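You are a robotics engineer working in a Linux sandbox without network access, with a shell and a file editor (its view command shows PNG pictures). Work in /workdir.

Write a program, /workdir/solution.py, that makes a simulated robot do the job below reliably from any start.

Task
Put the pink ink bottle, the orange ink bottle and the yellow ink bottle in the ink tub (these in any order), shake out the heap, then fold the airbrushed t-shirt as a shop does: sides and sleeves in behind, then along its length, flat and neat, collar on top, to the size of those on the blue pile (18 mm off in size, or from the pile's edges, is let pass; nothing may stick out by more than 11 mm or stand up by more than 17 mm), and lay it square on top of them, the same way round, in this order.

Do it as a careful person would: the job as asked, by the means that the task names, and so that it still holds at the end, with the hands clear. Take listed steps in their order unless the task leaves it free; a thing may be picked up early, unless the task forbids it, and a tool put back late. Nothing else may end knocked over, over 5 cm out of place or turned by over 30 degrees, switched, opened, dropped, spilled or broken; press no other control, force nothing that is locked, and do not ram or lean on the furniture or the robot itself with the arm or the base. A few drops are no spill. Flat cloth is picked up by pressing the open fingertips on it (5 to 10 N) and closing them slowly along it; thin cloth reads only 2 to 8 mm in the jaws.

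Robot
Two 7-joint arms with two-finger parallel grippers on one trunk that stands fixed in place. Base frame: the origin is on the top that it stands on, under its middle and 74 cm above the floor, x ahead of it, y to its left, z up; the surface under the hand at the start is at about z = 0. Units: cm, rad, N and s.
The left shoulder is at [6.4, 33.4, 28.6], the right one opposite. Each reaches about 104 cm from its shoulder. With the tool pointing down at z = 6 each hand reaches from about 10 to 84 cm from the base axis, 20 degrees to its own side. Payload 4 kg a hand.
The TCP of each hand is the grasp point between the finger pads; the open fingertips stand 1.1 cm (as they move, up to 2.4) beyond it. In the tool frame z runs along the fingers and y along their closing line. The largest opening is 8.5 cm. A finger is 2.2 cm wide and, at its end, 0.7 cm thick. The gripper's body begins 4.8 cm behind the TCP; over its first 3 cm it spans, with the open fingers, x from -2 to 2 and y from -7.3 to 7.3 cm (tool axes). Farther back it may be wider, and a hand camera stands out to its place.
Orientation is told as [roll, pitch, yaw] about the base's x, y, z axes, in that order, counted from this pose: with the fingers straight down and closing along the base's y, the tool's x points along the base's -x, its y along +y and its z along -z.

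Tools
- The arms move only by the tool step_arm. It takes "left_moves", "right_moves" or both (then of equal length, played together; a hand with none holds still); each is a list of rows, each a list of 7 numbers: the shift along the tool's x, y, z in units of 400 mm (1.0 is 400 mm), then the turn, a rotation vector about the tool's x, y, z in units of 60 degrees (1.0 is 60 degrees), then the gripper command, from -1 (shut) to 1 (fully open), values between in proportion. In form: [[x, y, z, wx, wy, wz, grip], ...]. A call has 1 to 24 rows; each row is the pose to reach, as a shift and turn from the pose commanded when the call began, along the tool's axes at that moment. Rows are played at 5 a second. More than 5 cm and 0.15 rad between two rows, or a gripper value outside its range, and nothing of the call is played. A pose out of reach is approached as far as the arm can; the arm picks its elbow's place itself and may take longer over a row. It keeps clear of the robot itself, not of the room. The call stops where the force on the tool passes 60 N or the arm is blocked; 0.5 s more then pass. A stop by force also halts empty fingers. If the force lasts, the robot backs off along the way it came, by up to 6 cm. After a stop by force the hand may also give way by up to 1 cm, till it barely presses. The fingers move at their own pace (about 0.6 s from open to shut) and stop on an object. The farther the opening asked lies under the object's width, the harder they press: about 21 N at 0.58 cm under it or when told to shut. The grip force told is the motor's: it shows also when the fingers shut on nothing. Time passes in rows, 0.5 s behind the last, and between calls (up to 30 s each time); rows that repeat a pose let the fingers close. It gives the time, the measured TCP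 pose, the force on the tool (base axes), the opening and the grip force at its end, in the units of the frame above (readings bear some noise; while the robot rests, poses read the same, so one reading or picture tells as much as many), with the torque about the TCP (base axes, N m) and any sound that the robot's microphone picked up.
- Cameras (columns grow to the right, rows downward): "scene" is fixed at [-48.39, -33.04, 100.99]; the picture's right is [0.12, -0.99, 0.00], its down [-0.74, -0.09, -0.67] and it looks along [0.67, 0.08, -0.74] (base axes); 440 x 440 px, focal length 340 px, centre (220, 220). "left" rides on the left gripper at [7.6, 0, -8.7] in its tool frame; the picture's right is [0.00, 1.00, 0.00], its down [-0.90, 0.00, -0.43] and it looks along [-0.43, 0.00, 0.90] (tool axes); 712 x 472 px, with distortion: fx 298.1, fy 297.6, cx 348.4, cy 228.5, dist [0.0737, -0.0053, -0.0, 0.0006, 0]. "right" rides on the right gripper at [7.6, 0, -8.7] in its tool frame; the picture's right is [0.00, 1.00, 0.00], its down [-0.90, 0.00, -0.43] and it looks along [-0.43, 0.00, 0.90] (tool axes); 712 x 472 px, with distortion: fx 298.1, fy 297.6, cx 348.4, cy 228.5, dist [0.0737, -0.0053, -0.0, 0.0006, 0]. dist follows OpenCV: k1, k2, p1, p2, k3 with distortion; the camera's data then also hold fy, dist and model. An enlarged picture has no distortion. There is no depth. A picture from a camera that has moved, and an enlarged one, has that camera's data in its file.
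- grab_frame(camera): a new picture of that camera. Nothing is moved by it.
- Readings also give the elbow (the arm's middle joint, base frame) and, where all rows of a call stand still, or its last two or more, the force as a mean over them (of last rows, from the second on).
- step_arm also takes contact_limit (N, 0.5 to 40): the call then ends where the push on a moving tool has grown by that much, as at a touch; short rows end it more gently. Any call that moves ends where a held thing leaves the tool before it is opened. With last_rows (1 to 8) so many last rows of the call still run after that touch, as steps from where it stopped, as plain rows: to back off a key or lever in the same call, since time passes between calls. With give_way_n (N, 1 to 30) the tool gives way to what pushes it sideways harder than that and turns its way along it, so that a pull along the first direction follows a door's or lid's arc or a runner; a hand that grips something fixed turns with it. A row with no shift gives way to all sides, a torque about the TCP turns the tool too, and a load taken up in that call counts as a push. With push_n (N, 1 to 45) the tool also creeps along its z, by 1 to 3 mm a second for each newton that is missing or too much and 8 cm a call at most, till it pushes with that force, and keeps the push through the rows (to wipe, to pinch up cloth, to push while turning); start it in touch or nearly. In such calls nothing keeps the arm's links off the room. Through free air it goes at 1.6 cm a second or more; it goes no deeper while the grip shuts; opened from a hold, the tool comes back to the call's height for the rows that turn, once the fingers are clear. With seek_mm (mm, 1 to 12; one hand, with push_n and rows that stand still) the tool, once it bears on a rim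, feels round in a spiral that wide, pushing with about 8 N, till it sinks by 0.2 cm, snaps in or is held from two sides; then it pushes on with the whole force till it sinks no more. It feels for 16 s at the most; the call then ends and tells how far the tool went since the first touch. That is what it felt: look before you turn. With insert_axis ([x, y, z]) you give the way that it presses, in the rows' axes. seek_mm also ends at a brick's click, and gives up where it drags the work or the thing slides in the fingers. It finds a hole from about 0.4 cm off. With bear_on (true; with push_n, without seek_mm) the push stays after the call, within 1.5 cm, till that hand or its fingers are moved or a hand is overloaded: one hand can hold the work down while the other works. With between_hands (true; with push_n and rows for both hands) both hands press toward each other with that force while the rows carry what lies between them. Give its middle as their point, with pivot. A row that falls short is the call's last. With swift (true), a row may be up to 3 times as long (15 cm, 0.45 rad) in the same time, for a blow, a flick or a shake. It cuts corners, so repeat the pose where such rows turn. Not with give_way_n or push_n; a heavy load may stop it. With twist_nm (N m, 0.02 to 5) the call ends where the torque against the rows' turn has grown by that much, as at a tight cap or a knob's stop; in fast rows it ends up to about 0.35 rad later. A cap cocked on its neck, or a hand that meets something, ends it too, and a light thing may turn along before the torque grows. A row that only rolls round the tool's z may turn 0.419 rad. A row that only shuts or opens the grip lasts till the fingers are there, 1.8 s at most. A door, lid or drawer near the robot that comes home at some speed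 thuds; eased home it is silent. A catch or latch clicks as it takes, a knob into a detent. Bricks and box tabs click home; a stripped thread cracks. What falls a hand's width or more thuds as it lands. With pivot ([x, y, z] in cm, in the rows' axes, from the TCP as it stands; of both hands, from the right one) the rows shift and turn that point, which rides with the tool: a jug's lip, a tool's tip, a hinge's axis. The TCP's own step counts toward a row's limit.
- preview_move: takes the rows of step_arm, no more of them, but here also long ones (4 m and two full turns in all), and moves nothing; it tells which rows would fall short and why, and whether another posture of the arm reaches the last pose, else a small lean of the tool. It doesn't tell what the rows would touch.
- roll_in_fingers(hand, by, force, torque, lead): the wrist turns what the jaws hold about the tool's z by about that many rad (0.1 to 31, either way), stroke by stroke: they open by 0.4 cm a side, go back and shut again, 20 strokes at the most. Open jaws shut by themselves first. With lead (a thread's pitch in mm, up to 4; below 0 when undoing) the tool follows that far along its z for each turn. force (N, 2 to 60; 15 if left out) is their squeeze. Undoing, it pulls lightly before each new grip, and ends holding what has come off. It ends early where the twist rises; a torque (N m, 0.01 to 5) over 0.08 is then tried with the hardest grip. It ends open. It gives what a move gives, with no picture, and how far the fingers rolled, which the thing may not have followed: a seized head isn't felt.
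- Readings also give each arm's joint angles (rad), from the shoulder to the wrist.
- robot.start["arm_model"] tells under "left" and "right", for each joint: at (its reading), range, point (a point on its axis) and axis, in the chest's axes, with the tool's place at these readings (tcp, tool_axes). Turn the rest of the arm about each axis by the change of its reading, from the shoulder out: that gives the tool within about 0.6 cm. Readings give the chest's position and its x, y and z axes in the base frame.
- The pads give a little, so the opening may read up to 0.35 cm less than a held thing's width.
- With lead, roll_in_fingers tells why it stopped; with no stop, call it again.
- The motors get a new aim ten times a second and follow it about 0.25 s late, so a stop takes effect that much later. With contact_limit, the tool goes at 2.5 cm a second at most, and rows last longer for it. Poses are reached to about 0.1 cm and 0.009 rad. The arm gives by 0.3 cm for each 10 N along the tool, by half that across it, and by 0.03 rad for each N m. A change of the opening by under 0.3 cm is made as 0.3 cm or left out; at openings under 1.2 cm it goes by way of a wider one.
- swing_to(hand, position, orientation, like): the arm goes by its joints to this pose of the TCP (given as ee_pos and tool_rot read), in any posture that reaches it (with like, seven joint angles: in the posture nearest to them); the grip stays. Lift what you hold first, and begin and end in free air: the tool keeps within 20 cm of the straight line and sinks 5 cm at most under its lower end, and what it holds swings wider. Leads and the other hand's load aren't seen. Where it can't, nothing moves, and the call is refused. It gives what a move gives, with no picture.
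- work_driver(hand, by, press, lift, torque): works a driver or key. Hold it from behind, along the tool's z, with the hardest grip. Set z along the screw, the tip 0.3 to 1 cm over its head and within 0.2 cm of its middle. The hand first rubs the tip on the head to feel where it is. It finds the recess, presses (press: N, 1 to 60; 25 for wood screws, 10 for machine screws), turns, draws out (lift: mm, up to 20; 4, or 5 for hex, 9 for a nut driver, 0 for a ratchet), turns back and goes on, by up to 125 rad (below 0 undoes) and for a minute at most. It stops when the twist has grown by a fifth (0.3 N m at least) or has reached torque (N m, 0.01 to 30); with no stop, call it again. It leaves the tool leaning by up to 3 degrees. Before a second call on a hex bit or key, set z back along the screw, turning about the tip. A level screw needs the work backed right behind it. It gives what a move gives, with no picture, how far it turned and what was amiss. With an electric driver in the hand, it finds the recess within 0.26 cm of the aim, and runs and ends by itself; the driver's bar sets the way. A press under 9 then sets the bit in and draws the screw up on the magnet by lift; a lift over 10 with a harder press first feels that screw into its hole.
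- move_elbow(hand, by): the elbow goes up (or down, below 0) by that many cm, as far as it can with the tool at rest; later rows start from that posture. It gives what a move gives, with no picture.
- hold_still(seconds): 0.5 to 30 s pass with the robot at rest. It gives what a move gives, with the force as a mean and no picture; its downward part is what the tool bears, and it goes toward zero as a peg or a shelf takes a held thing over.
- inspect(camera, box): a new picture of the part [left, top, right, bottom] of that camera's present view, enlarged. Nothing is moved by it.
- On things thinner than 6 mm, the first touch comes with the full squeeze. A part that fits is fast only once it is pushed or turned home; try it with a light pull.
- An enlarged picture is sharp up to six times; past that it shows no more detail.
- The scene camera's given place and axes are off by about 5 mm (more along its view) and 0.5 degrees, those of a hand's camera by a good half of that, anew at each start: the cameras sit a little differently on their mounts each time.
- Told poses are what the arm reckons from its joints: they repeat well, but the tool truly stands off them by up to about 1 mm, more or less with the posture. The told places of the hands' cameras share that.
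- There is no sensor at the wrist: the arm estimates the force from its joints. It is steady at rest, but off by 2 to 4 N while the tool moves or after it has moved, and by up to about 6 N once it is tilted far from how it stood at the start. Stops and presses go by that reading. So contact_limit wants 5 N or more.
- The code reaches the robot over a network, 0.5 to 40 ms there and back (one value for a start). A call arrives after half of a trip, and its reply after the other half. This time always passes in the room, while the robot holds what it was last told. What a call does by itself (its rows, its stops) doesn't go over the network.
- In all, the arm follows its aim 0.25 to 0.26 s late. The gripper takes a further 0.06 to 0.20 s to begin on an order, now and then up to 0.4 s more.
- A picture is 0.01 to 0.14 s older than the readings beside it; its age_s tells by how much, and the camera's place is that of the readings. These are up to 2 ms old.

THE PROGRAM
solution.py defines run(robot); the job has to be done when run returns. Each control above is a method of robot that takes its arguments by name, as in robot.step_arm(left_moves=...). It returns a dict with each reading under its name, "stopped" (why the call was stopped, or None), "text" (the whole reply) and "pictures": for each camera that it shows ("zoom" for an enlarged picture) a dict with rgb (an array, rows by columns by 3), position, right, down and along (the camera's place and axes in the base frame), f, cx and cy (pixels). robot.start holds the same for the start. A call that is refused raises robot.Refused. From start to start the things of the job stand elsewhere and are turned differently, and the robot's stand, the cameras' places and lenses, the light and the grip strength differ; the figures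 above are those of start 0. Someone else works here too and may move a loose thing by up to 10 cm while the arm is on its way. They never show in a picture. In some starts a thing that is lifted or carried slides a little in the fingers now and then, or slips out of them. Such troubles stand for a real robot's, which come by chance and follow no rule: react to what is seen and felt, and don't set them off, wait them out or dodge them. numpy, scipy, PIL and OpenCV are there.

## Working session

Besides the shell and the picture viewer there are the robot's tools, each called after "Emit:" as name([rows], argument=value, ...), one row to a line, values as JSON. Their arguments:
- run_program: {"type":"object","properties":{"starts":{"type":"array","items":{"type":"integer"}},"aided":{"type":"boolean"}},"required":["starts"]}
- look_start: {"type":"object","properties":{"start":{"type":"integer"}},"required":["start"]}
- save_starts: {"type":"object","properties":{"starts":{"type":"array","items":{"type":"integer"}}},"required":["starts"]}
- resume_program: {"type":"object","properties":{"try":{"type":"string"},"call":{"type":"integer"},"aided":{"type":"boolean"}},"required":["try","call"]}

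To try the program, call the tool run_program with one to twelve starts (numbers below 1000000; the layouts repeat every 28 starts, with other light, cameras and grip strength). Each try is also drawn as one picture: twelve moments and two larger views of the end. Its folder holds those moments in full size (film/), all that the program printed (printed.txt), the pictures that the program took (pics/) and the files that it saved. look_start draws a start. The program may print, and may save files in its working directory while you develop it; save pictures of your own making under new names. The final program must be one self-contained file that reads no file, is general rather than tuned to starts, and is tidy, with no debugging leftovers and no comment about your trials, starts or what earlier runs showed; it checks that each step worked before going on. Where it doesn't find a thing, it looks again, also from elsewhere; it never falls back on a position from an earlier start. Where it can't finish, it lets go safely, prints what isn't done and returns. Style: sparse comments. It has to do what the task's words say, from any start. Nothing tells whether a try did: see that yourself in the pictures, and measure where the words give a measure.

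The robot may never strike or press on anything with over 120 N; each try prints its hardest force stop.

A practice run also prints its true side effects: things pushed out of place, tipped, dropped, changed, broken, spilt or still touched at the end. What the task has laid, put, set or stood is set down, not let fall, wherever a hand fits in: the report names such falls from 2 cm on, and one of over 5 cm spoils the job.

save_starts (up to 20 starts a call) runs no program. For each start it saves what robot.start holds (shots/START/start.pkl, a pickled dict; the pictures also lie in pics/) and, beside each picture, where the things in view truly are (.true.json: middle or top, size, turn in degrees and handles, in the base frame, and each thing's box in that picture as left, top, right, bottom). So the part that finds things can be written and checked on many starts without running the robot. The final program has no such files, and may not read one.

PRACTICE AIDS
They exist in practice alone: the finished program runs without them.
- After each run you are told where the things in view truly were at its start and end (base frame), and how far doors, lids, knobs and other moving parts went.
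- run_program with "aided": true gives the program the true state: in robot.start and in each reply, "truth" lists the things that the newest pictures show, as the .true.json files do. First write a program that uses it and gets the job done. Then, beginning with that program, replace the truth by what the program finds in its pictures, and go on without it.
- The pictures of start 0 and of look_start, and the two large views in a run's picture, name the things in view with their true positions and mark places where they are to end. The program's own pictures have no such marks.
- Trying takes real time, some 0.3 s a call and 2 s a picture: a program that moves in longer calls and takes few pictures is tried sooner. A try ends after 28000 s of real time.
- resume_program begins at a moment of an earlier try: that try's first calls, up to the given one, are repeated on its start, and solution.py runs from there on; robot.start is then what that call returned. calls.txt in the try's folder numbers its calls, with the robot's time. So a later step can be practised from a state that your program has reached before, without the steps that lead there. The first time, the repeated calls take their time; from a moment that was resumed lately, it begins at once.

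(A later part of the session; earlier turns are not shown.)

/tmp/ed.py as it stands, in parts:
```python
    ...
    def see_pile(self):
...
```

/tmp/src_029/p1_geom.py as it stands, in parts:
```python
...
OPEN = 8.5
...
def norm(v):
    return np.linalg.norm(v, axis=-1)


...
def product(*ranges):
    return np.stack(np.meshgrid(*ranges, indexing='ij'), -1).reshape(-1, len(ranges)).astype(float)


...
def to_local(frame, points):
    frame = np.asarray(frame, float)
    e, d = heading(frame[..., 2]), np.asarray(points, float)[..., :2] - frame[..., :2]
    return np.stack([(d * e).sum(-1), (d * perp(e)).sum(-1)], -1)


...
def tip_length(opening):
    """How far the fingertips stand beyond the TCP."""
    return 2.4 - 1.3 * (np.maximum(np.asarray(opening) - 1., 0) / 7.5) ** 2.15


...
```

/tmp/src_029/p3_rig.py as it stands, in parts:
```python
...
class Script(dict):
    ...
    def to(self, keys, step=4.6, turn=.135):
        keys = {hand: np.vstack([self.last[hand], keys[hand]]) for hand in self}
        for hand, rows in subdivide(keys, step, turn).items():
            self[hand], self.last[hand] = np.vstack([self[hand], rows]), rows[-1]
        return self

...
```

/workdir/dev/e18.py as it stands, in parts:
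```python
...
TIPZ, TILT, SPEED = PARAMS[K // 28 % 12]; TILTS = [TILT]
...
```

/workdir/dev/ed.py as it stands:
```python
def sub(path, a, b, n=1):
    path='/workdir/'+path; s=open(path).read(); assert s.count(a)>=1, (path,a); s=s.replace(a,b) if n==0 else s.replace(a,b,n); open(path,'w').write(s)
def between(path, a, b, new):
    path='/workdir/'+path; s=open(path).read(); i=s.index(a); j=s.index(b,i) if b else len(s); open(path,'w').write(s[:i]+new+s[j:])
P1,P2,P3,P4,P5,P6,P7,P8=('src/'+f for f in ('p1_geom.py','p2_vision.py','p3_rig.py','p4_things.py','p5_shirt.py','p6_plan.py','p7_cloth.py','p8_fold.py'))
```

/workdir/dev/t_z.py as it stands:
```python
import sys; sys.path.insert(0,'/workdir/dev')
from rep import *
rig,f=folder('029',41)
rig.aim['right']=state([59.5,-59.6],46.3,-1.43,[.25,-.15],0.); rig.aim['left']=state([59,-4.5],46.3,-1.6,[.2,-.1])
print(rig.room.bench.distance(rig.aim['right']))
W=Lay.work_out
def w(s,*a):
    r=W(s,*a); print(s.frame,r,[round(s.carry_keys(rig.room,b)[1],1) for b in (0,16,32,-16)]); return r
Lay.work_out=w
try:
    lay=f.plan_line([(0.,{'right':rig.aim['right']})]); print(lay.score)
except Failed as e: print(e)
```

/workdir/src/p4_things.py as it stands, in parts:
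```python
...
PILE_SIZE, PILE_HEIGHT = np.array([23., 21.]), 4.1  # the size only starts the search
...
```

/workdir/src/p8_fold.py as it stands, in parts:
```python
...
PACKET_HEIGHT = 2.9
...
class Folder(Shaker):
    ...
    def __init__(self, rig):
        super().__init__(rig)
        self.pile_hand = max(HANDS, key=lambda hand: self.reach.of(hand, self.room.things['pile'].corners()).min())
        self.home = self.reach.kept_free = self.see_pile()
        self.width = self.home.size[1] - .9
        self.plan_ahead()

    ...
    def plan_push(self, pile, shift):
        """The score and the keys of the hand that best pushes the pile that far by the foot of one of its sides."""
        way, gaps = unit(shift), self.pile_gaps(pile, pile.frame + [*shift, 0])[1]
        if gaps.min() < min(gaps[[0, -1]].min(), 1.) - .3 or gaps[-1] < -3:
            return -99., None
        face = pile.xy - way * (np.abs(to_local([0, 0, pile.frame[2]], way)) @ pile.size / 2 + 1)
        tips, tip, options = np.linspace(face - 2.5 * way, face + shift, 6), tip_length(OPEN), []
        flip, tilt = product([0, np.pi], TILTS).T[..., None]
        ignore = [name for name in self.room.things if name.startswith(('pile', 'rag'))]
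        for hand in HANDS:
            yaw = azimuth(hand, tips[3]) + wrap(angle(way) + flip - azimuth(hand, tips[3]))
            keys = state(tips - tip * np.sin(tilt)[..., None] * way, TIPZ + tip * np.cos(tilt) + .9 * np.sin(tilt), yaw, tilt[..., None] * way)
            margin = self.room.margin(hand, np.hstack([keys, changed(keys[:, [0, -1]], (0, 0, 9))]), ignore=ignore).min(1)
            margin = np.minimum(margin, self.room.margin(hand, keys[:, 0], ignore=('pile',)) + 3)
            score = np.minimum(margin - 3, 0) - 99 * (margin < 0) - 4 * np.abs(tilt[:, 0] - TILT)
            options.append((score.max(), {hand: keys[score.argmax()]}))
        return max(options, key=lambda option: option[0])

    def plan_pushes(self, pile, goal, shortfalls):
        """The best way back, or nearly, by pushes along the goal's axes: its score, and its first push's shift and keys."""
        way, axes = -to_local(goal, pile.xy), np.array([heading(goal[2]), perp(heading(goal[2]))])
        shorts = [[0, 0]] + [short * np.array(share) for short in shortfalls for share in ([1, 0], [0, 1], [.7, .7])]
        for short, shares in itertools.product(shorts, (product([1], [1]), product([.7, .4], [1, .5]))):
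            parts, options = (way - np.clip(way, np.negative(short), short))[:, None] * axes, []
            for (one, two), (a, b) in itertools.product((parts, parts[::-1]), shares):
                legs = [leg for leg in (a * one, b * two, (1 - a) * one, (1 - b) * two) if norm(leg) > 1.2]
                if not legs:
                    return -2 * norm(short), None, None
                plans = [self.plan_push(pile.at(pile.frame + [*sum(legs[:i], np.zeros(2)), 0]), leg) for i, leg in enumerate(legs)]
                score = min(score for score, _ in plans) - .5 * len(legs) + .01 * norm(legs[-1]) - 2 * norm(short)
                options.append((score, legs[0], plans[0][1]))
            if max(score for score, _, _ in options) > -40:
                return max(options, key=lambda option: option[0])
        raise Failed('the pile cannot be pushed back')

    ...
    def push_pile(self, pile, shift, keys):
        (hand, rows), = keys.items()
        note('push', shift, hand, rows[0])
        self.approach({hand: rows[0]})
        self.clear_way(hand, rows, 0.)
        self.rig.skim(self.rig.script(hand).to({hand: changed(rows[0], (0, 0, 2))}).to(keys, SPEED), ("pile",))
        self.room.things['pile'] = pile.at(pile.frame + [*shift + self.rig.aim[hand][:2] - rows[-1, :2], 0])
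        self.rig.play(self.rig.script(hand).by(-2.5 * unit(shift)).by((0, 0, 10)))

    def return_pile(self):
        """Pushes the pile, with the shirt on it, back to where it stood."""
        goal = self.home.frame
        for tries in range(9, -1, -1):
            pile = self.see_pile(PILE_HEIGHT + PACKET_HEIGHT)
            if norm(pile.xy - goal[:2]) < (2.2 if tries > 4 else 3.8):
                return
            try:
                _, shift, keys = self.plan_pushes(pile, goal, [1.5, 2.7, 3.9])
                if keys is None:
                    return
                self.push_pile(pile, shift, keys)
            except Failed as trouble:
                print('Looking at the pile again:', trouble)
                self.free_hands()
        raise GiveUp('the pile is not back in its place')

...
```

```bash
cd /workdir/runs; grep "push \|PILE\|PRINT" 030_start60/log.txt | cut -c1-200;  grep "push \|PILE\|PRINT" 030_start32/log.txt | cut -c1-200; for s in 28 30 31 35 48; do echo == $s; sed -n '/checkpoint squared/,$p' 029_start$s/log.txt | grep "push \|PILE\|PRINT" | cut -c1-200; done
```

```text
## PILE 2 [ 21.87 -80.52   0.  ] [23. 21.] 0.89 [([21.6, -80.4, 3.1], -88.0, [21.5, 24.4, 2.1]), ([22.6, -79.8, 1.0], -90.0, [21.5, 24.4, 2.1])]
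## PILE 5 [ 21.87 -80.27  -0.  ] [23.01 21.  ] 0.89 [([21.6, -80.4, 3.1], -88.0, [21.5, 24.4, 2.1]), ([22.6, -79.8, 1.0], -90.0, [21.5, 24.4, 2.1])]
## PILE 15 [ 32.  -48.9   6.1] [22.88 21.22] 0.87 [([32.1, -48.6, 3.1], -99.0, [21.5, 24.4, 2.1]), ([32.1, -50.5, 1.0], -101.0, [21.5, 24.4, 2.1])]
## PILE 17 [ 31.98 -48.92   6.1 ] [22.86 21.25] 0.87 [([32.1, -48.6, 3.1], -99.0, [21.5, 24.4, 2.1]), ([32.1, -50.5, 1.0], -101.0, [21.5, 24.4, 2.1])]
## R=201 call 17 push [  0.03 -31.58] right [ 31.97 -32.61   1.44  -1.57   0.    -0.25   8.5 ]
## PILE 26 [ 32.76 -77.78   6.21] [22.71 20.61] 0.82 [([33.0, -77.7, 3.1], -93.0, [21.5, 24.4, 2.1]), ([33.1, -78.5, 1.0], -95.0, [21.5, 24.4, 2.1])]
## R=237 call 26 push [ 0.   -2.72] right [ 32.75 -62.87   1.44  -1.57   0.    -0.25   8.5 ]
## PILE 32 [ 32.74 -79.14   6.21] [22.7  20.82] 0.81 [([32.9, -79.1, 3.1], -93.0, [21.5, 24.4, 2.1]), ([33.1, -80.0, 1.0], -95.0, [21.5, 24.4, 2.1])]
## R=259 call 32 push [ 0.   -1.37] right [ 32.73 -64.11   1.44  -1.57   0.    -0.25   8.5 ]
## PILE 38 [ 32.68 -79.26   6.21] [22.8  20.61] 0.84 [([32.9, -79.1, 3.1], -93.0, [21.5, 24.4, 2.1]), ([33.1, -80.0, 1.0], -95.0, [21.5, 24.4, 2.1])]
## R=274 call 38 push [ 0.   -1.25] right [ 32.67 -64.32   1.44  -1.57   0.    -0.25   8.5 ]
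## PILE 44 [ 32.71 -79.27   6.21] [22.73 20.64] 0.84 [([32.9, -79.1, 3.1], -93.0, [21.5, 24.4, 2.1]), ([33.1, -80.0, 1.0], -95.0, [21.5, 24.4, 2.1])]
## R=291 call 44 push [ 0.   -1.23] right [ 32.7  -64.32   1.44  -1.57   0.    -0.25   8.5 ]
## PILE 50 [ 32.65 -79.22   6.21] [22.78 20.58] 0.84 [([32.9, -79.1, 3.1], -93.0, [21.5, 24.4, 2.1]), ([33.1, -80.0, 1.0], -95.0, [21.5, 24.4, 2.1])]
## R=306 call 50 push [ 0.   -1.29] right [ 32.64 -64.32   1.44  -1.57   0.    -0.25   8.5 ]
## PILE 56 [ 32.73 -79.25   6.2 ] [22.76 20.66] 0.84 [([32.9, -79.2, 3.1], -93.0, [21.5, 24.4, 2.1]), ([33.1, -80.0, 1.0], -95.0, [21.5, 24.4, 2.1])]
## R=324 call 56 push [ 0.   -1.26] right [ 32.72 -64.25   1.44  -1.57   0.    -0.25   8.5 ]
## PILE 62 [ 32.69 -79.28   6.21] [22.82 20.61] 0.84 [([32.9, -79.2, 3.1], -93.0, [21.5, 24.4, 2.1]), ([33.1, -80.0, 1.0], -95.0, [21.5, 24.4, 2.1])]
## R=338 call 62 push [ 0.   -1.23] right [ 32.68 -64.41   1.44  -1.57   0.    -0.25   8.5 ]
## PILE 68 [ 32.79 -79.18   6.21] [22.74 20.81] 0.81 [([32.9, -79.2, 3.1], -93.0, [21.5, 24.4, 2.1]), ([33.1, -80.1, 1.0], -95.0, [21.5, 24.4, 2.1])]
## R=355 call 68 push [ 0.   -1.33] right [ 32.77 -64.15   1.44  -1.57   0.    -0.25   8.5 ]
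## PILE 74 [ 32.78 -79.19   6.2 ] [22.69 20.83] 0.81 [([32.9, -79.2, 3.1], -93.0, [21.5, 24.4, 2.1]), ([33.1, -80.1, 1.0], -95.0, [21.5, 24.4, 2.1])]
## R=369 call 74 push [ 0.   -1.32] right [ 32.76 -64.13   1.44  -1.57   0.    -0.25   8.5 ]
## PILE 2 [ 21.87 -80.53   0.  ] [23.01 20.97] 0.86 [([21.6, -80.4, 3.1], -88.0, [21.5, 24.4, 2.1]), ([22.6, -79.8, 1.0], -90.0, [21.5, 24.4, 2.1])]
## PILE 5 [ 21.87 -80.53  -0.  ] [23.01 21.01] 0.87 [([21.6, -80.4, 3.1], -88.0, [21.5, 24.4, 2.1]), ([22.6, -79.8, 1.0], -90.0, [21.5, 24.4, 2.1])]
## PILE 15 [ 32.11 -48.25   6.06] [22.8  20.84] 0.86 [([32.1, -48.0, 3.1], -101.0, [21.5, 24.4, 2.1]), ([32.3, -49.6, 1.0], -101.0, [21.5, 24.4, 2.1])]
## PILE 17 [ 32.15 -48.22   6.06] [22.74 20.86] 0.85 [([32.1, -48.0, 3.1], -101.0, [21.5, 24.4, 2.1]), ([32.3, -49.6, 1.0], -101.0, [21.5, 24.4, 2.1])]
## R=206 call 17 push [  0.01 -29.61] right [ 32.14 -31.57   1.51  -1.57   0.    -0.4    8.5 ]
## PILE 26 [ 32.67 -74.79   6.17] [22.69 20.51] 0.81 [([32.7, -74.6, 3.1], -95.0, [21.5, 24.4, 2.1]), ([33.1, -75.7, 1.0], -95.0, [21.5, 24.4, 2.1])]
## R=243 call 26 push [-4.32 -0.  ] right [ 49.01 -74.78   1.51  -3.14  -0.4   -0.     8.5 ]
## PILE 32 [ 29.09 -74.96   6.17] [22.64 20.6 ] 0.8 [([29.0, -74.4, 3.1], -95.0, [21.5, 24.4, 2.1]), ([29.2, -75.6, 1.0], -96.0, [21.5, 24.4, 2.1])]
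## R=301 call 32 push [ 0.   -5.57] right [ 29.09 -59.48   1.51  -1.57   0.    -0.4    8.5 ]
## PILE 38 [ 28.98 -78.84   6.2 ] [22.49 20.59] 0.78 [([29.1, -78.5, 3.1], -94.0, [21.5, 24.4, 2.1]), ([29.2, -79.6, 1.0], -95.0, [21.5, 24.4, 2.1])]
## R=331 call 38 push [ 0.   -1.69] right [ 28.97 -63.69   1.51  -1.57   0.    -0.4    8.5 ]
## PILE 45 [ 28.96 -79.28   6.21] [22.42 20.6 ] 0.76 [([29.1, -78.9, 3.1], -94.0, [21.5, 24.4, 2.1]), ([29.3, -79.9, 1.0], -95.0, [21.5, 24.4, 2.1])]
## R=355 call 45 push [ 0.   -1.25] right [ 28.96 -64.25   1.51  -1.57   0.    -0.4    8.5 ]
## PILE 52 [ 28.98 -79.3    6.21] [22.49 20.55] 0.76 [([29.1, -79.0, 3.1], -94.0, [21.5, 24.4, 2.1]), ([29.3, -80.1, 1.0], -95.0, [21.5, 24.4, 2.1])]
## R=378 call 52 push [ 0.   -1.23] right [ 28.98 -64.3    1.51  -1.57   0.    -0.4    8.5 ]
## PILE 59 [ 28.91 -79.3    6.2 ] [22.37 20.46] 0.76 [([29.1, -79.1, 3.1], -95.0, [21.5, 24.4, 2.1]), ([29.3, -80.1, 1.0], -95.0, [21.5, 24.4, 2.1])]
## R=399 call 59 push [ 0.   -1.23] right [ 28.91 -64.25   1.51  -1.57   0.    -0.4    8.5 ]
## PILE 66 [ 28.99 -79.37   6.21] [22.4  20.53] 0.76 [([29.1, -79.1, 3.1], -95.0, [21.5, 24.4, 2.1]), ([29.3, -80.1, 1.0], -95.0, [21.5, 24.4, 2.1])]
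## R=415 call 66 push [-7.12 -0.  ] right [ 44.87 -79.36   1.51  -3.14  -0.4   -0.     8.5 ]
## PILE 72 [ 22.35 -80.27  -0.04] [22.52 20.71] 0.78 [([22.4, -80.0, 3.1], -92.0, [21.5, 24.4, 2.1]), ([22.3, -80.9, 1.0], -92.0, [21.5, 24.4, 2.1])]
== 28
## PILE 232 [ 34.51 -40.38   6.12] [24.23 21.23] 0.88 [([35.3, -39.9, 3.1], -96.0, [21.5, 24.4, 2.1]), ([36.2, -40.2, 1.0], -99.0, [21.5, 24.4, 2.1])]
## R=2809 call 232 push [ -5.22 -36.5 ] right [ 36.6  -25.78   2.06   1.43  -0.06  -0.4    8.5 ]
## PILE 241 [ 32.19 -77.19  -0.03] [24.12 23.39] 0.82 [([32.3, -76.7, 3.1], -88.0, [21.5, 24.4, 2.1]), ([33.3, -74.4, 1.0], -87.0, [21.5, 24.4, 2.1])]
## R=2961 call 241 push [-22.71   3.25] right [ 49.03 -79.6    1.99  -3.28  -0.25   0.04   8.5 ]
## PILE 249 [ 11.73 -73.19  -0.  ] [21.   23.52] 0.71 [([10.7, -73.1, 3.1], -91.0, [21.5, 24.4, 2.1]), ([11.5, -71.1, 1.0], -90.0, [21.5, 24.4, 2.1])]
## R=3082 call 249 push [-2.1  0.3] right [ 27.56 -75.45   2.06  -3.28  -0.4    0.06   8.5 ]
## PILE 254 [  8.8  -72.87  -0.11] [24.2  23.25] 0.84 []
## PRINT call 256 Done.
== 30
## PILE 288 [62.17 36.75  2.19] [23.69 21.22] 0.87 [([61.6, 36.1, 3.1], 40.0, [21.5, 24.4, 2.1]), ([61.0, 36.9, 1.0], 37.0, [21.5, 24.4, 2.1])]
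## PRINT call 290 Done.
== 31
## PILE 230 [39.46 35.94  3.18] [23.26 21.81] 0.81 [([40.6, 35.7, 3.1], 92.0, [21.5, 24.4, 2.1]), ([39.0, 37.2, 1.0], 89.0, [21.5, 24.4, 2.1])]
## R=3511 call 230 push [-6.65  0.03] left [55.45 35.88  2.06 -0.   -0.4   0.    8.5 ]
## PILE 236 [32.9  35.19  3.22] [24.29 21.25] 0.79 []
## R=3562 call 236 push [ 0.18 45.57] left [32.84 19.81  1.99  1.57  0.    0.25  8.5 ]
## PILE 242 [33.17 79.7   3.04] [23.54 21.1 ] 0.81 [([34.7, 78.9, 3.1], 85.0, [21.5, 24.4, 2.1]), ([33.8, 79.7, 1.0], 85.0, [21.5, 24.4, 2.1])]
## PRINT call 244 Done.
== 35
## PILE 378 [65.67 22.77  2.66] [23.44 22.25] 0.86 [([64.5, 22.3, 3.1], 67.0, [21.5, 24.4, 2.1]), ([63.1, 22.2, 1.0], 64.0, [21.5, 24.4, 2.1])]
## R=4518 call 378 push [ 7.57 15.56] left [58.94  8.94  2.06  1.12  0.17  0.36  8.5 ]
## PILE 385 [73.52 37.54  2.63] [23.94 22.27] 0.84 []
## PRINT call 395 Done.
== 48
## PILE 231 [39.78 33.84  3.05] [23.61 20.98] 0.84 [([41.0, 33.2, 3.1], 88.0, [21.5, 24.4, 2.1]), ([40.1, 33.1, 1.0], 86.0, [21.5, 24.4, 2.1])]
## R=3631 call 231 push [ 2.12 34.36] left [38.86 19.06  2.06  1.51  0.02  0.4   8.5 ]
## PILE 239 [43.32 65.92  2.84] [23.82 23.01] 0.8 []
## R=3793 call 239 push [-10.65   0.66] left [61.21 64.82  1.9   3.08 -0.12  0.01  8.5 ]
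## PILE 245 [32.97 66.84  2.85] [24.   22.46] 0.85 [([34.6, 66.4, 3.1], 78.0, [21.5, 24.4, 2.1]), ([34.4, 64.6, 1.0], 72.0, [21.5, 24.4, 2.1])]
## R=3847 call 245 push [ 1.03 16.63] left [31.89 49.44  1.99  1.51  0.02  0.25  8.5 ]
## PILE 250 [32.77 82.46  3.03] [24.23 22.32] 0.84 []
## R=3906 call 250 push [-3.69  0.23] left [49.21 81.44  1.99  3.08 -0.25  0.02  8.5 ]
## PILE 255 [28.57 82.57  3.05] [24.07 22.35] 0.84 [([29.8, 82.3, 3.1], 89.0, [21.5, 24.4, 2.1]), ([29.9, 80.8, 1.0], 83.0, [21.5, 24.4, 2.1])]
## PRINT call 257 Done.
```

```bash
cd /workdir/dev; python - <<'E'
from ed import *
between(P8,"        face = pile.xy - way * (np.abs","        ignore = [name for name","""        facing = np.abs(to_local([0, 0, pile.frame[2]], way))
        first, last = facing @ pile.size / 2 + 3.5, pile.size[facing.argmax()] / 2 + 1.1
        tips, tip, options = np.linspace(pile.xy - first * way, pile.xy + shift - last * way, 6), tip_length(OPEN), []
        flip, tilt = product([0, np.pi], [.04, .16, .28, .4]).T[..., None]
""")
sub(P8,"TIPZ + tip * np.cos(tilt)",".2 + tip * np.cos(tilt)")
sub(P8,"4 * np.abs(tilt[:, 0] - TILT)","30 * (tilt[:, 0] - .14) ** 2")
sub(P8,'.to(keys, SPEED), ("pile",))',".to(keys, 1.6), ('pile',))")
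sub(P8,"if norm(leg) > 1.2]","if norm(leg) > 1.4]")
sub(P8,"+ .01 * norm(legs[-1])","+ .01 * norm(legs[0])")
sub(P8,"""        goal = self.home.frame
        for tries in range(9, -1, -1):
            pile = self.see_pile(PILE_HEIGHT + PACKET_HEIGHT)
            if norm(pile.xy - goal[:2]) < (2.2 if tries > 4 else 3.8):
                return
            try:
                _, shift, keys = self.plan_pushes(pile, goal, [1.5, 2.7, 3.9])
""","""        for tries in range(9, -1, -1):
            pile = self.see_pile(PILE_HEIGHT + PACKET_HEIGHT)
            if norm(pile.xy - self.home.xy) < (1.8 if tries > 4 else 3.8):
                return
            try:
                _, shift, keys = self.plan_pushes(pile, self.home.frame, [1.5, 2.7, 3.9])
""")
sub(P8,"self.width = self.home.size[1] - .9","self.width = self.home.size[1]")
E
python t_z.py | tail -3; cd ../runs; grep "LOOK\|did\|PRINT\| lay \|crease" 029_start29/log.txt | grep -v unplanned | cut -c1-150 | head -70; cat ../dev/show.py
```

```text
4.000000000000007
[45.5  2.   7.7] -1.0000000000000075 [np.float64(-1.0), np.float64(-1.0), np.float64(-4.8), np.float64(-1.0)]
7.3419493911146105
## LOOK 2 call 64 R=584 area 330 score 29 print 0 frame [ 50.62 -89.81   1.81] {'own_corners': [[62.5, -81.8, 0.2], [57.8, -76.0, 0.1], [58.4, -66.5, 
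## LOOK 3 call 79 R=890 area 388 score 33 print 0 frame [ 56.21 -46.56  -4.35] {'own_corners': [[31.4, -23.1, 0.2], [32.8, -24.2, 0.1], [29.3, -24.7, 
## R=891 call 79 did line
## LOOK 4 call 93 R=1145 area 611 score 59 print 0 frame [76.05 -1.84 -3.85] {'own_corners': [[40.1, -0.3, 1.0], [44.7, 6.6, 0.2], [56.7, 34.3, 1.0], 
## R=1145 call 93 did line
## R=1148 call 93 lay collar 6.269403791850044 [20.5  33.5   3.14] [-45.4  43.9] 29.1 {'right': array([34.73, 14.77,  2.22, -0.42, -0.  ,  0.  ,  4.  
## LOOK 5 call 109 R=1561 area 811 score 40 print 0 frame [18.64 33.16 -0.02] {'own_corners': [[36.9, 18.4, 0.4], [43.5, 25.2, 0.2], [27.7, 50.1, 2.1]
## R=1561 call 109 did collar
## R=1563 call 109 lay chord 9.094270222980823 [16.5  35.5   3.14] [-49.   47.5] 48.13714541201989 {'left': array([22.38, 51.56,  2.36,  1.74,  0.04, 
## LOOK 6 call 127 R=1978 area 785 score 51 print 0 frame [25.51 14.69  2.14] {'own_corners': [[34.9, 21.2, 0.3], [16.6, 16.5, 0.4], [21.0, 53.1, 2.7]
## R=1978 call 127 did chord
## R=1980 call 127 lay chord 8.938201291161116 [18.5  31.5   2.97] [-49.   47.5] 37.602781378048505 {'right': array([17.2 , 15.3 ,  2.33,  1.05,  0.08
## LOOK 7 call 146 R=2334 area 1216 score 53 print 54 frame [15.63 30.33 -0.24] {'own_corners': [[20.6, 42.0, 1.7], [16.4, 21.8, 1.1], [49.0, 16.3, 0.
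## R=2334 call 146 did chord
## R=2336 call 146 lay chord 6.752257340007483 [16.5  37.5   3.14] [-49.   47.5] 49.10739299766875 {'left': array([21.35, 45.85,  2.39,  1.67,  0.04, 
## LOOK 8 call 163 R=2632 area 1361 score 61 print 0 frame [16.3  62.76 -1.11] {'own_corners': [[12.8, 52.5, 0.2], [29.7, 54.7, 1.1], [56.4, 41.1, 0.8
## R=2632 call 163 did chord
## R=2641 call 163 lay side 10.519082306804538 [62.5  37.5   6.28] [-44.66  43.16] 41.523895475685876 {'right': array([22.44, 18.22,  2.33,  1.74, -0.
## LOOK 9 call 178 R=2832 area 1128 score 50 print 38 frame [56.89 62.01 -1.73] {'own_corners': [[55.0, 54.9, 0.4], [45.0, 51.8, 1.3], [26.8, 31.6, 0.
## R=2833 call 178 did side
## R=2835 call 178 lay chord 10.102448493519919 [20.5  35.5   2.97] [-41.   39.5] 55.0 {'left': array([62.57, 56.83,  2.39,  0.81,  0.21,  0.22,  4.  
## LOOK 10 call 194 R=3143 area 1171 score 51 print 58 frame [12.04 47.03  5.44] {'own_corners': [[25.3, 50.5, 0.2], [27.5, 41.1, 0.2], [15.2, 11.9, 0
## R=3144 call 194 did chord
## LOOK 11 call 209 R=3396 area 634 score 44 print 0 frame [53.91  8.28  2.03] {'own_corners': [[39.3, 10.2, 1.4], [41.2, 21.8, 2.4], [25.0, 44.4, 1.7
## R=3396 call 209 did line
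## R=3398 call 209 lay chord 12.415650873683418 [58.5  31.5   6.28] [-41.   39.5] 55.0 {'right': array([39.25,  3.41,  2.22,  1.78,  0.  , -0.  ,  4. 
## LOOK 12 call 225 R=3751 area 909 score 64 print 18 frame [71.68 13.03  2.14] {'own_corners': [[59.2, 12.3, 0.1], [52.5, 24.3, 0.2], [51.1, 51.1, 3.
## R=3751 call 225 did chord
## R=3756 call 225 lay side 12.830093060320536 [18.5  31.5   3.14] [-44.66  43.16] 41.523895475685876 {'right': array([58.22,  6.56,  2.22,  1.63,  0.
## LOOK 13 call 239 R=4004 area 1209 score 45 print 42 frame [34.97 10.76  1.34] {'own_corners': [[24.2, 12.1, 0.5], [38.2, 13.9, 0.3], [55.9, 38.5, 0
## R=4004 call 239 did side
## R=4007 call 239 lay chord 7.043116814963443 [16.5  37.5   3.14] [-49.   47.5] 53.961003045835305 {'left': array([19.3 , 52.5 ,  2.39,  2.12,  0.16,
## LOOK 14 call 258 R=4237 area 1378 score 89 print 0 frame [51.14 36.97  3.02] {'own_corners': [[52.7, 54.4, 0.2], [47.8, 22.2, 0.5], [18.7, 18.2, 0.
## R=4237 call 258 did chord
## R=4244 call 258 lay hem 6.615709234451973 [26.5   7.5   4.19] [-50.1  48.6] 31.900000000000002 {'left': array([50.97, 52.88,  2.22, -2.12,  0.  ,  
## LOOK 15 call 277 R=4503 area 1581 score 82 print 147 frame [23.56  2.58  1.09] {'own_corners': [[13.8, 17.9, 2.0], [40.7, 0.9, 1.3], [60.7, 25.2, 0
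## R=4503 call 277 did hem
## R=4510 call 277 lay side 10.820580301776074 [62.5  33.5   6.28] [-44.66  43.16] 41.523895475685876 {'left': array([56.06, 33.6 ,  2.22,  0.8 , -0. 
## LOOK 16 call 295 R=4735 area 1576 score 96 print 145 frame [46.93  9.34  1.56] {'own_corners': [[31.9, 18.9, 1.8], [62.6, 13.5, 1.7], [57.6, 46.2, 
## R=4735 call 295 did side
## R=4750 call 295 lay side 13.302172417106531 [18.5  33.5   3.14] [-44.66  43.16] 41.523895475685876 {'right': array([33.22, 16.09,  2.22,  0.79, -0.
## LOOK 17 call 313 R=5160 area 1585 score 102 print 147 frame [32.94  9.61  1.59] {'own_corners': [[17.4, 16.7, 1.3], [47.9, 15.1, 1.8], [58.0, 46.9,
## R=5160 call 313 did side
## LOOK 18 call 328 R=5380 area 600 score 41 print 0 frame [32.22  8.68 -0.03] {'own_corners': [[44.6, 18.3, 0.2], [51.6, 9.2, 0.7], [39.7, -8.7, 0.1]
## R=5380 call 328 did line
## LOOK 19 call 341 R=5656 area 541 score 42 print 0 frame [-10.37  15.87   0.59] {'own_corners': [[11.2, 54.1, 0.2], [27.3, 45.7, 0.2], [29.5, 23.8, 
## R=5656 call 341 did line
## R=5659 call 341 lay chord 11.613430351503684 [60.5  35.5   6.28] [-41.   39.5] 55.0 {'left': array([ 4.03, 57.06,  2.36,  2.28,  0.15, -0.17,  4.  
## LOOK 20 call 359 R=5868 area 963 score 61 print 0 frame [83.77 49.29 -2.72] {'own_corners': [[53.5, 61.7, 1.0], [37.3, 34.9, 0.8], [59.8, 12.4, 0.4
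## R=5869 call 359 did chord
## R=5873 call 359 lay collar 6.7329706996790595 [20.5  33.5   3.14] [-45.4  43.9] 29.1 {'right': array([50.81, 18.65,  2.28,  0.72,  0.06,  0.05,  4.
## LOOK 21 call 376 R=6052 area 1627 score 116 print 0 frame [62.95 34.93  3.18] {'own_corners': [[62.5, 52.2, 0.2], [62.8, 18.8, 0.6], [29.4, 17.4, 0
## R=6053 call 376 did collar
## R=6069 call 376 lay side 9.379136224020442 [18.5  33.5   3.14] [-44.66  43.16] 41.523895475685876 {'left': array([60.3 , 20.51,  2.39, -0.86,  0.2 
## LOOK 22 call 392 R=6270 area 1578 score 105 print 113 frame [34.4  56.6   4.58] {'own_corners': [[50.0, 54.5, 0.3], [20.4, 55.5, 1.7], [29.9, 19.0,
## R=6270 call 392 did side
## R=6272 call 392 crease lay 12.121491023144957 [20.5  37.5   2.97] [-41.   39.5] {'left': array([44.9 , 53.61,  2.22,  1.44, -0.  , -0.  ,  4.  ]), 
## LOOK 23 call 406 R=6436 area 1464 score 100 print 0 frame [34.87 57.62 -1.8 ] {'own_corners': [[27.0, 59.3, 0.8], [49.6, 53.6, 0.2], [51.9, 15.7, 0
## R=6436 call 406 crease -1 [2.35 0.39] True 0.9189394 0.9712233 0.0
## LOOK 24 call 419 R=6509 area 932 score 55 print 0 frame [26.19 58.99  4.48] {'own_corners': [[27.4, 59.3, 0.8], [35.4, 56.0, 1.0], [20.0, 23.3, 2.7
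## LOOK 26 call 431 R=6601 area 939 score 55 print 0 frame [59.84 47.08  3.64] {'own_corners': [[60.8, 45.3, 0.8], [63.8, 37.5, 1.0], [28.9, 27.2, 2.8
## LOOK 28 call 446 R=6738 area 946 score 56 print 0 frame [61.25  6.37  2.16] {'own_corners': [[60.8, 6.2, 0.8], [53.0, 2.0, 1.0], [39.6, 35.6, 2.7],
## LOOK 30 call 458 R=6833 area 466 score 42 print 0 frame [34.56 18.47  2.19] {'own_corners': [[31.9, 45.8, 0.7], [23.8, 39.8, 0.3], [39.7, 36.3, 1.8
## LOOK 33 call 472 R=6916 area 470 score 43 print 0 frame [48.88 12.9  -2.85] {'own_corners': [[22.6, 19.8, 0.7], [25.6, 10.1, 0.4], [33.9, 23.3, 1.5
## PRINT call 504 Looking at the pile again: stopped in row 9 (right hand): the force on the tool passed its limit at 60 N (the readings are from afte
## PRINT call 530 Done.
import sys,glob,cv2,numpy as np
d=sys.argv[1]; H=int(sys.argv[2]) if len(sys.argv)>2 else 400; skip=sys.argv[3].split(',') if len(sys.argv)>3 else ['look']
fs=[f for f in sorted(glob.glob(f'/workdir/runs/{d}/x*.png')) if not any(k in f for k in skip)]
rows=[[]]; W=1700
for f in fs:
    i=cv2.imread(f); i=cv2.resize(i,(int(i.shape[1]*H/i.shape[0]),H),interpolation=cv2.INTER_AREA); cv2.putText(i,f.split('/')[-1][1:-4],(2,H-6),0,.5,(0,255,255),1)
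    if sum(x.shape[1] for x in rows[-1])+i.shape[1]>W: rows.append([])
    rows[-1].append(i)
rows=[np.hstack(r) for r in rows]; w=max(r.shape[1] for r in rows)
cv2.imwrite('/tmp/a.png',np.vstack([np.pad(r,((0,0),(0,w-r.shape[1]),(0,0))) for r in rows]))
```

```bash
cd /workdir/dev; (python t_pipe.py 0 1 2 3 4 5 6 7 8 9 10 11 12 13 > /tmp/pipeA.txt 2>&1 &) ; (python t_pipe.py 14 15 16 17 18 19 20 21 22 23 24 25 26 27 > /tmp/pipeB.txt 2>&1 &) ; python show.py 029_start29 240
```

```text
(no output)
```

View /tmp/a.png

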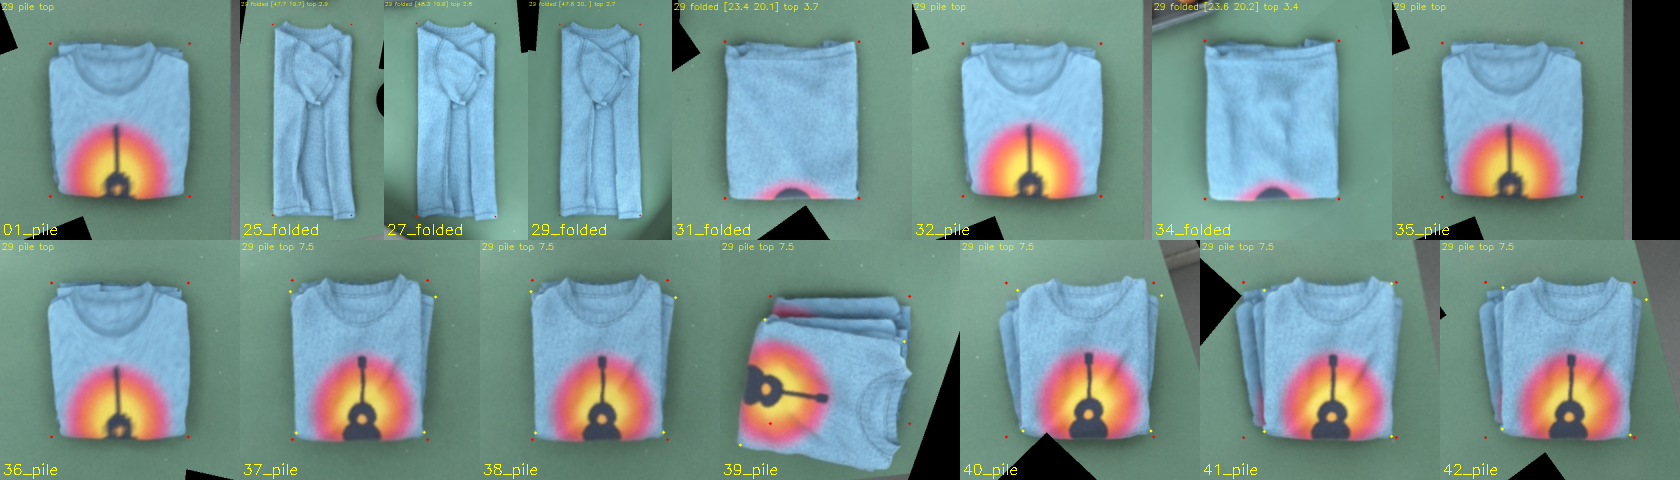

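```bash
cd /workdir; cat /tmp/pipeA.txt | tail -40; echo ----; cat /tmp/pipeB.txt | tail -40; ps aux | grep t_pipe | head; wc -l src/*
```

```text
----
agent    12238  0.0  0.0   4320  2632 ?        S    06:54   0:00 grep t_pipe
   343 src/p1_geom.py
   235 src/p2_vision.py
   333 src/p3_rig.py
   351 src/p4_things.py
   157 src/p5_shirt.py
   391 src/p6_plan.py
   359 src/p7_cloth.py
   581 src/p8_fold.py
    24 src/p9_run.py
  2774 total
```

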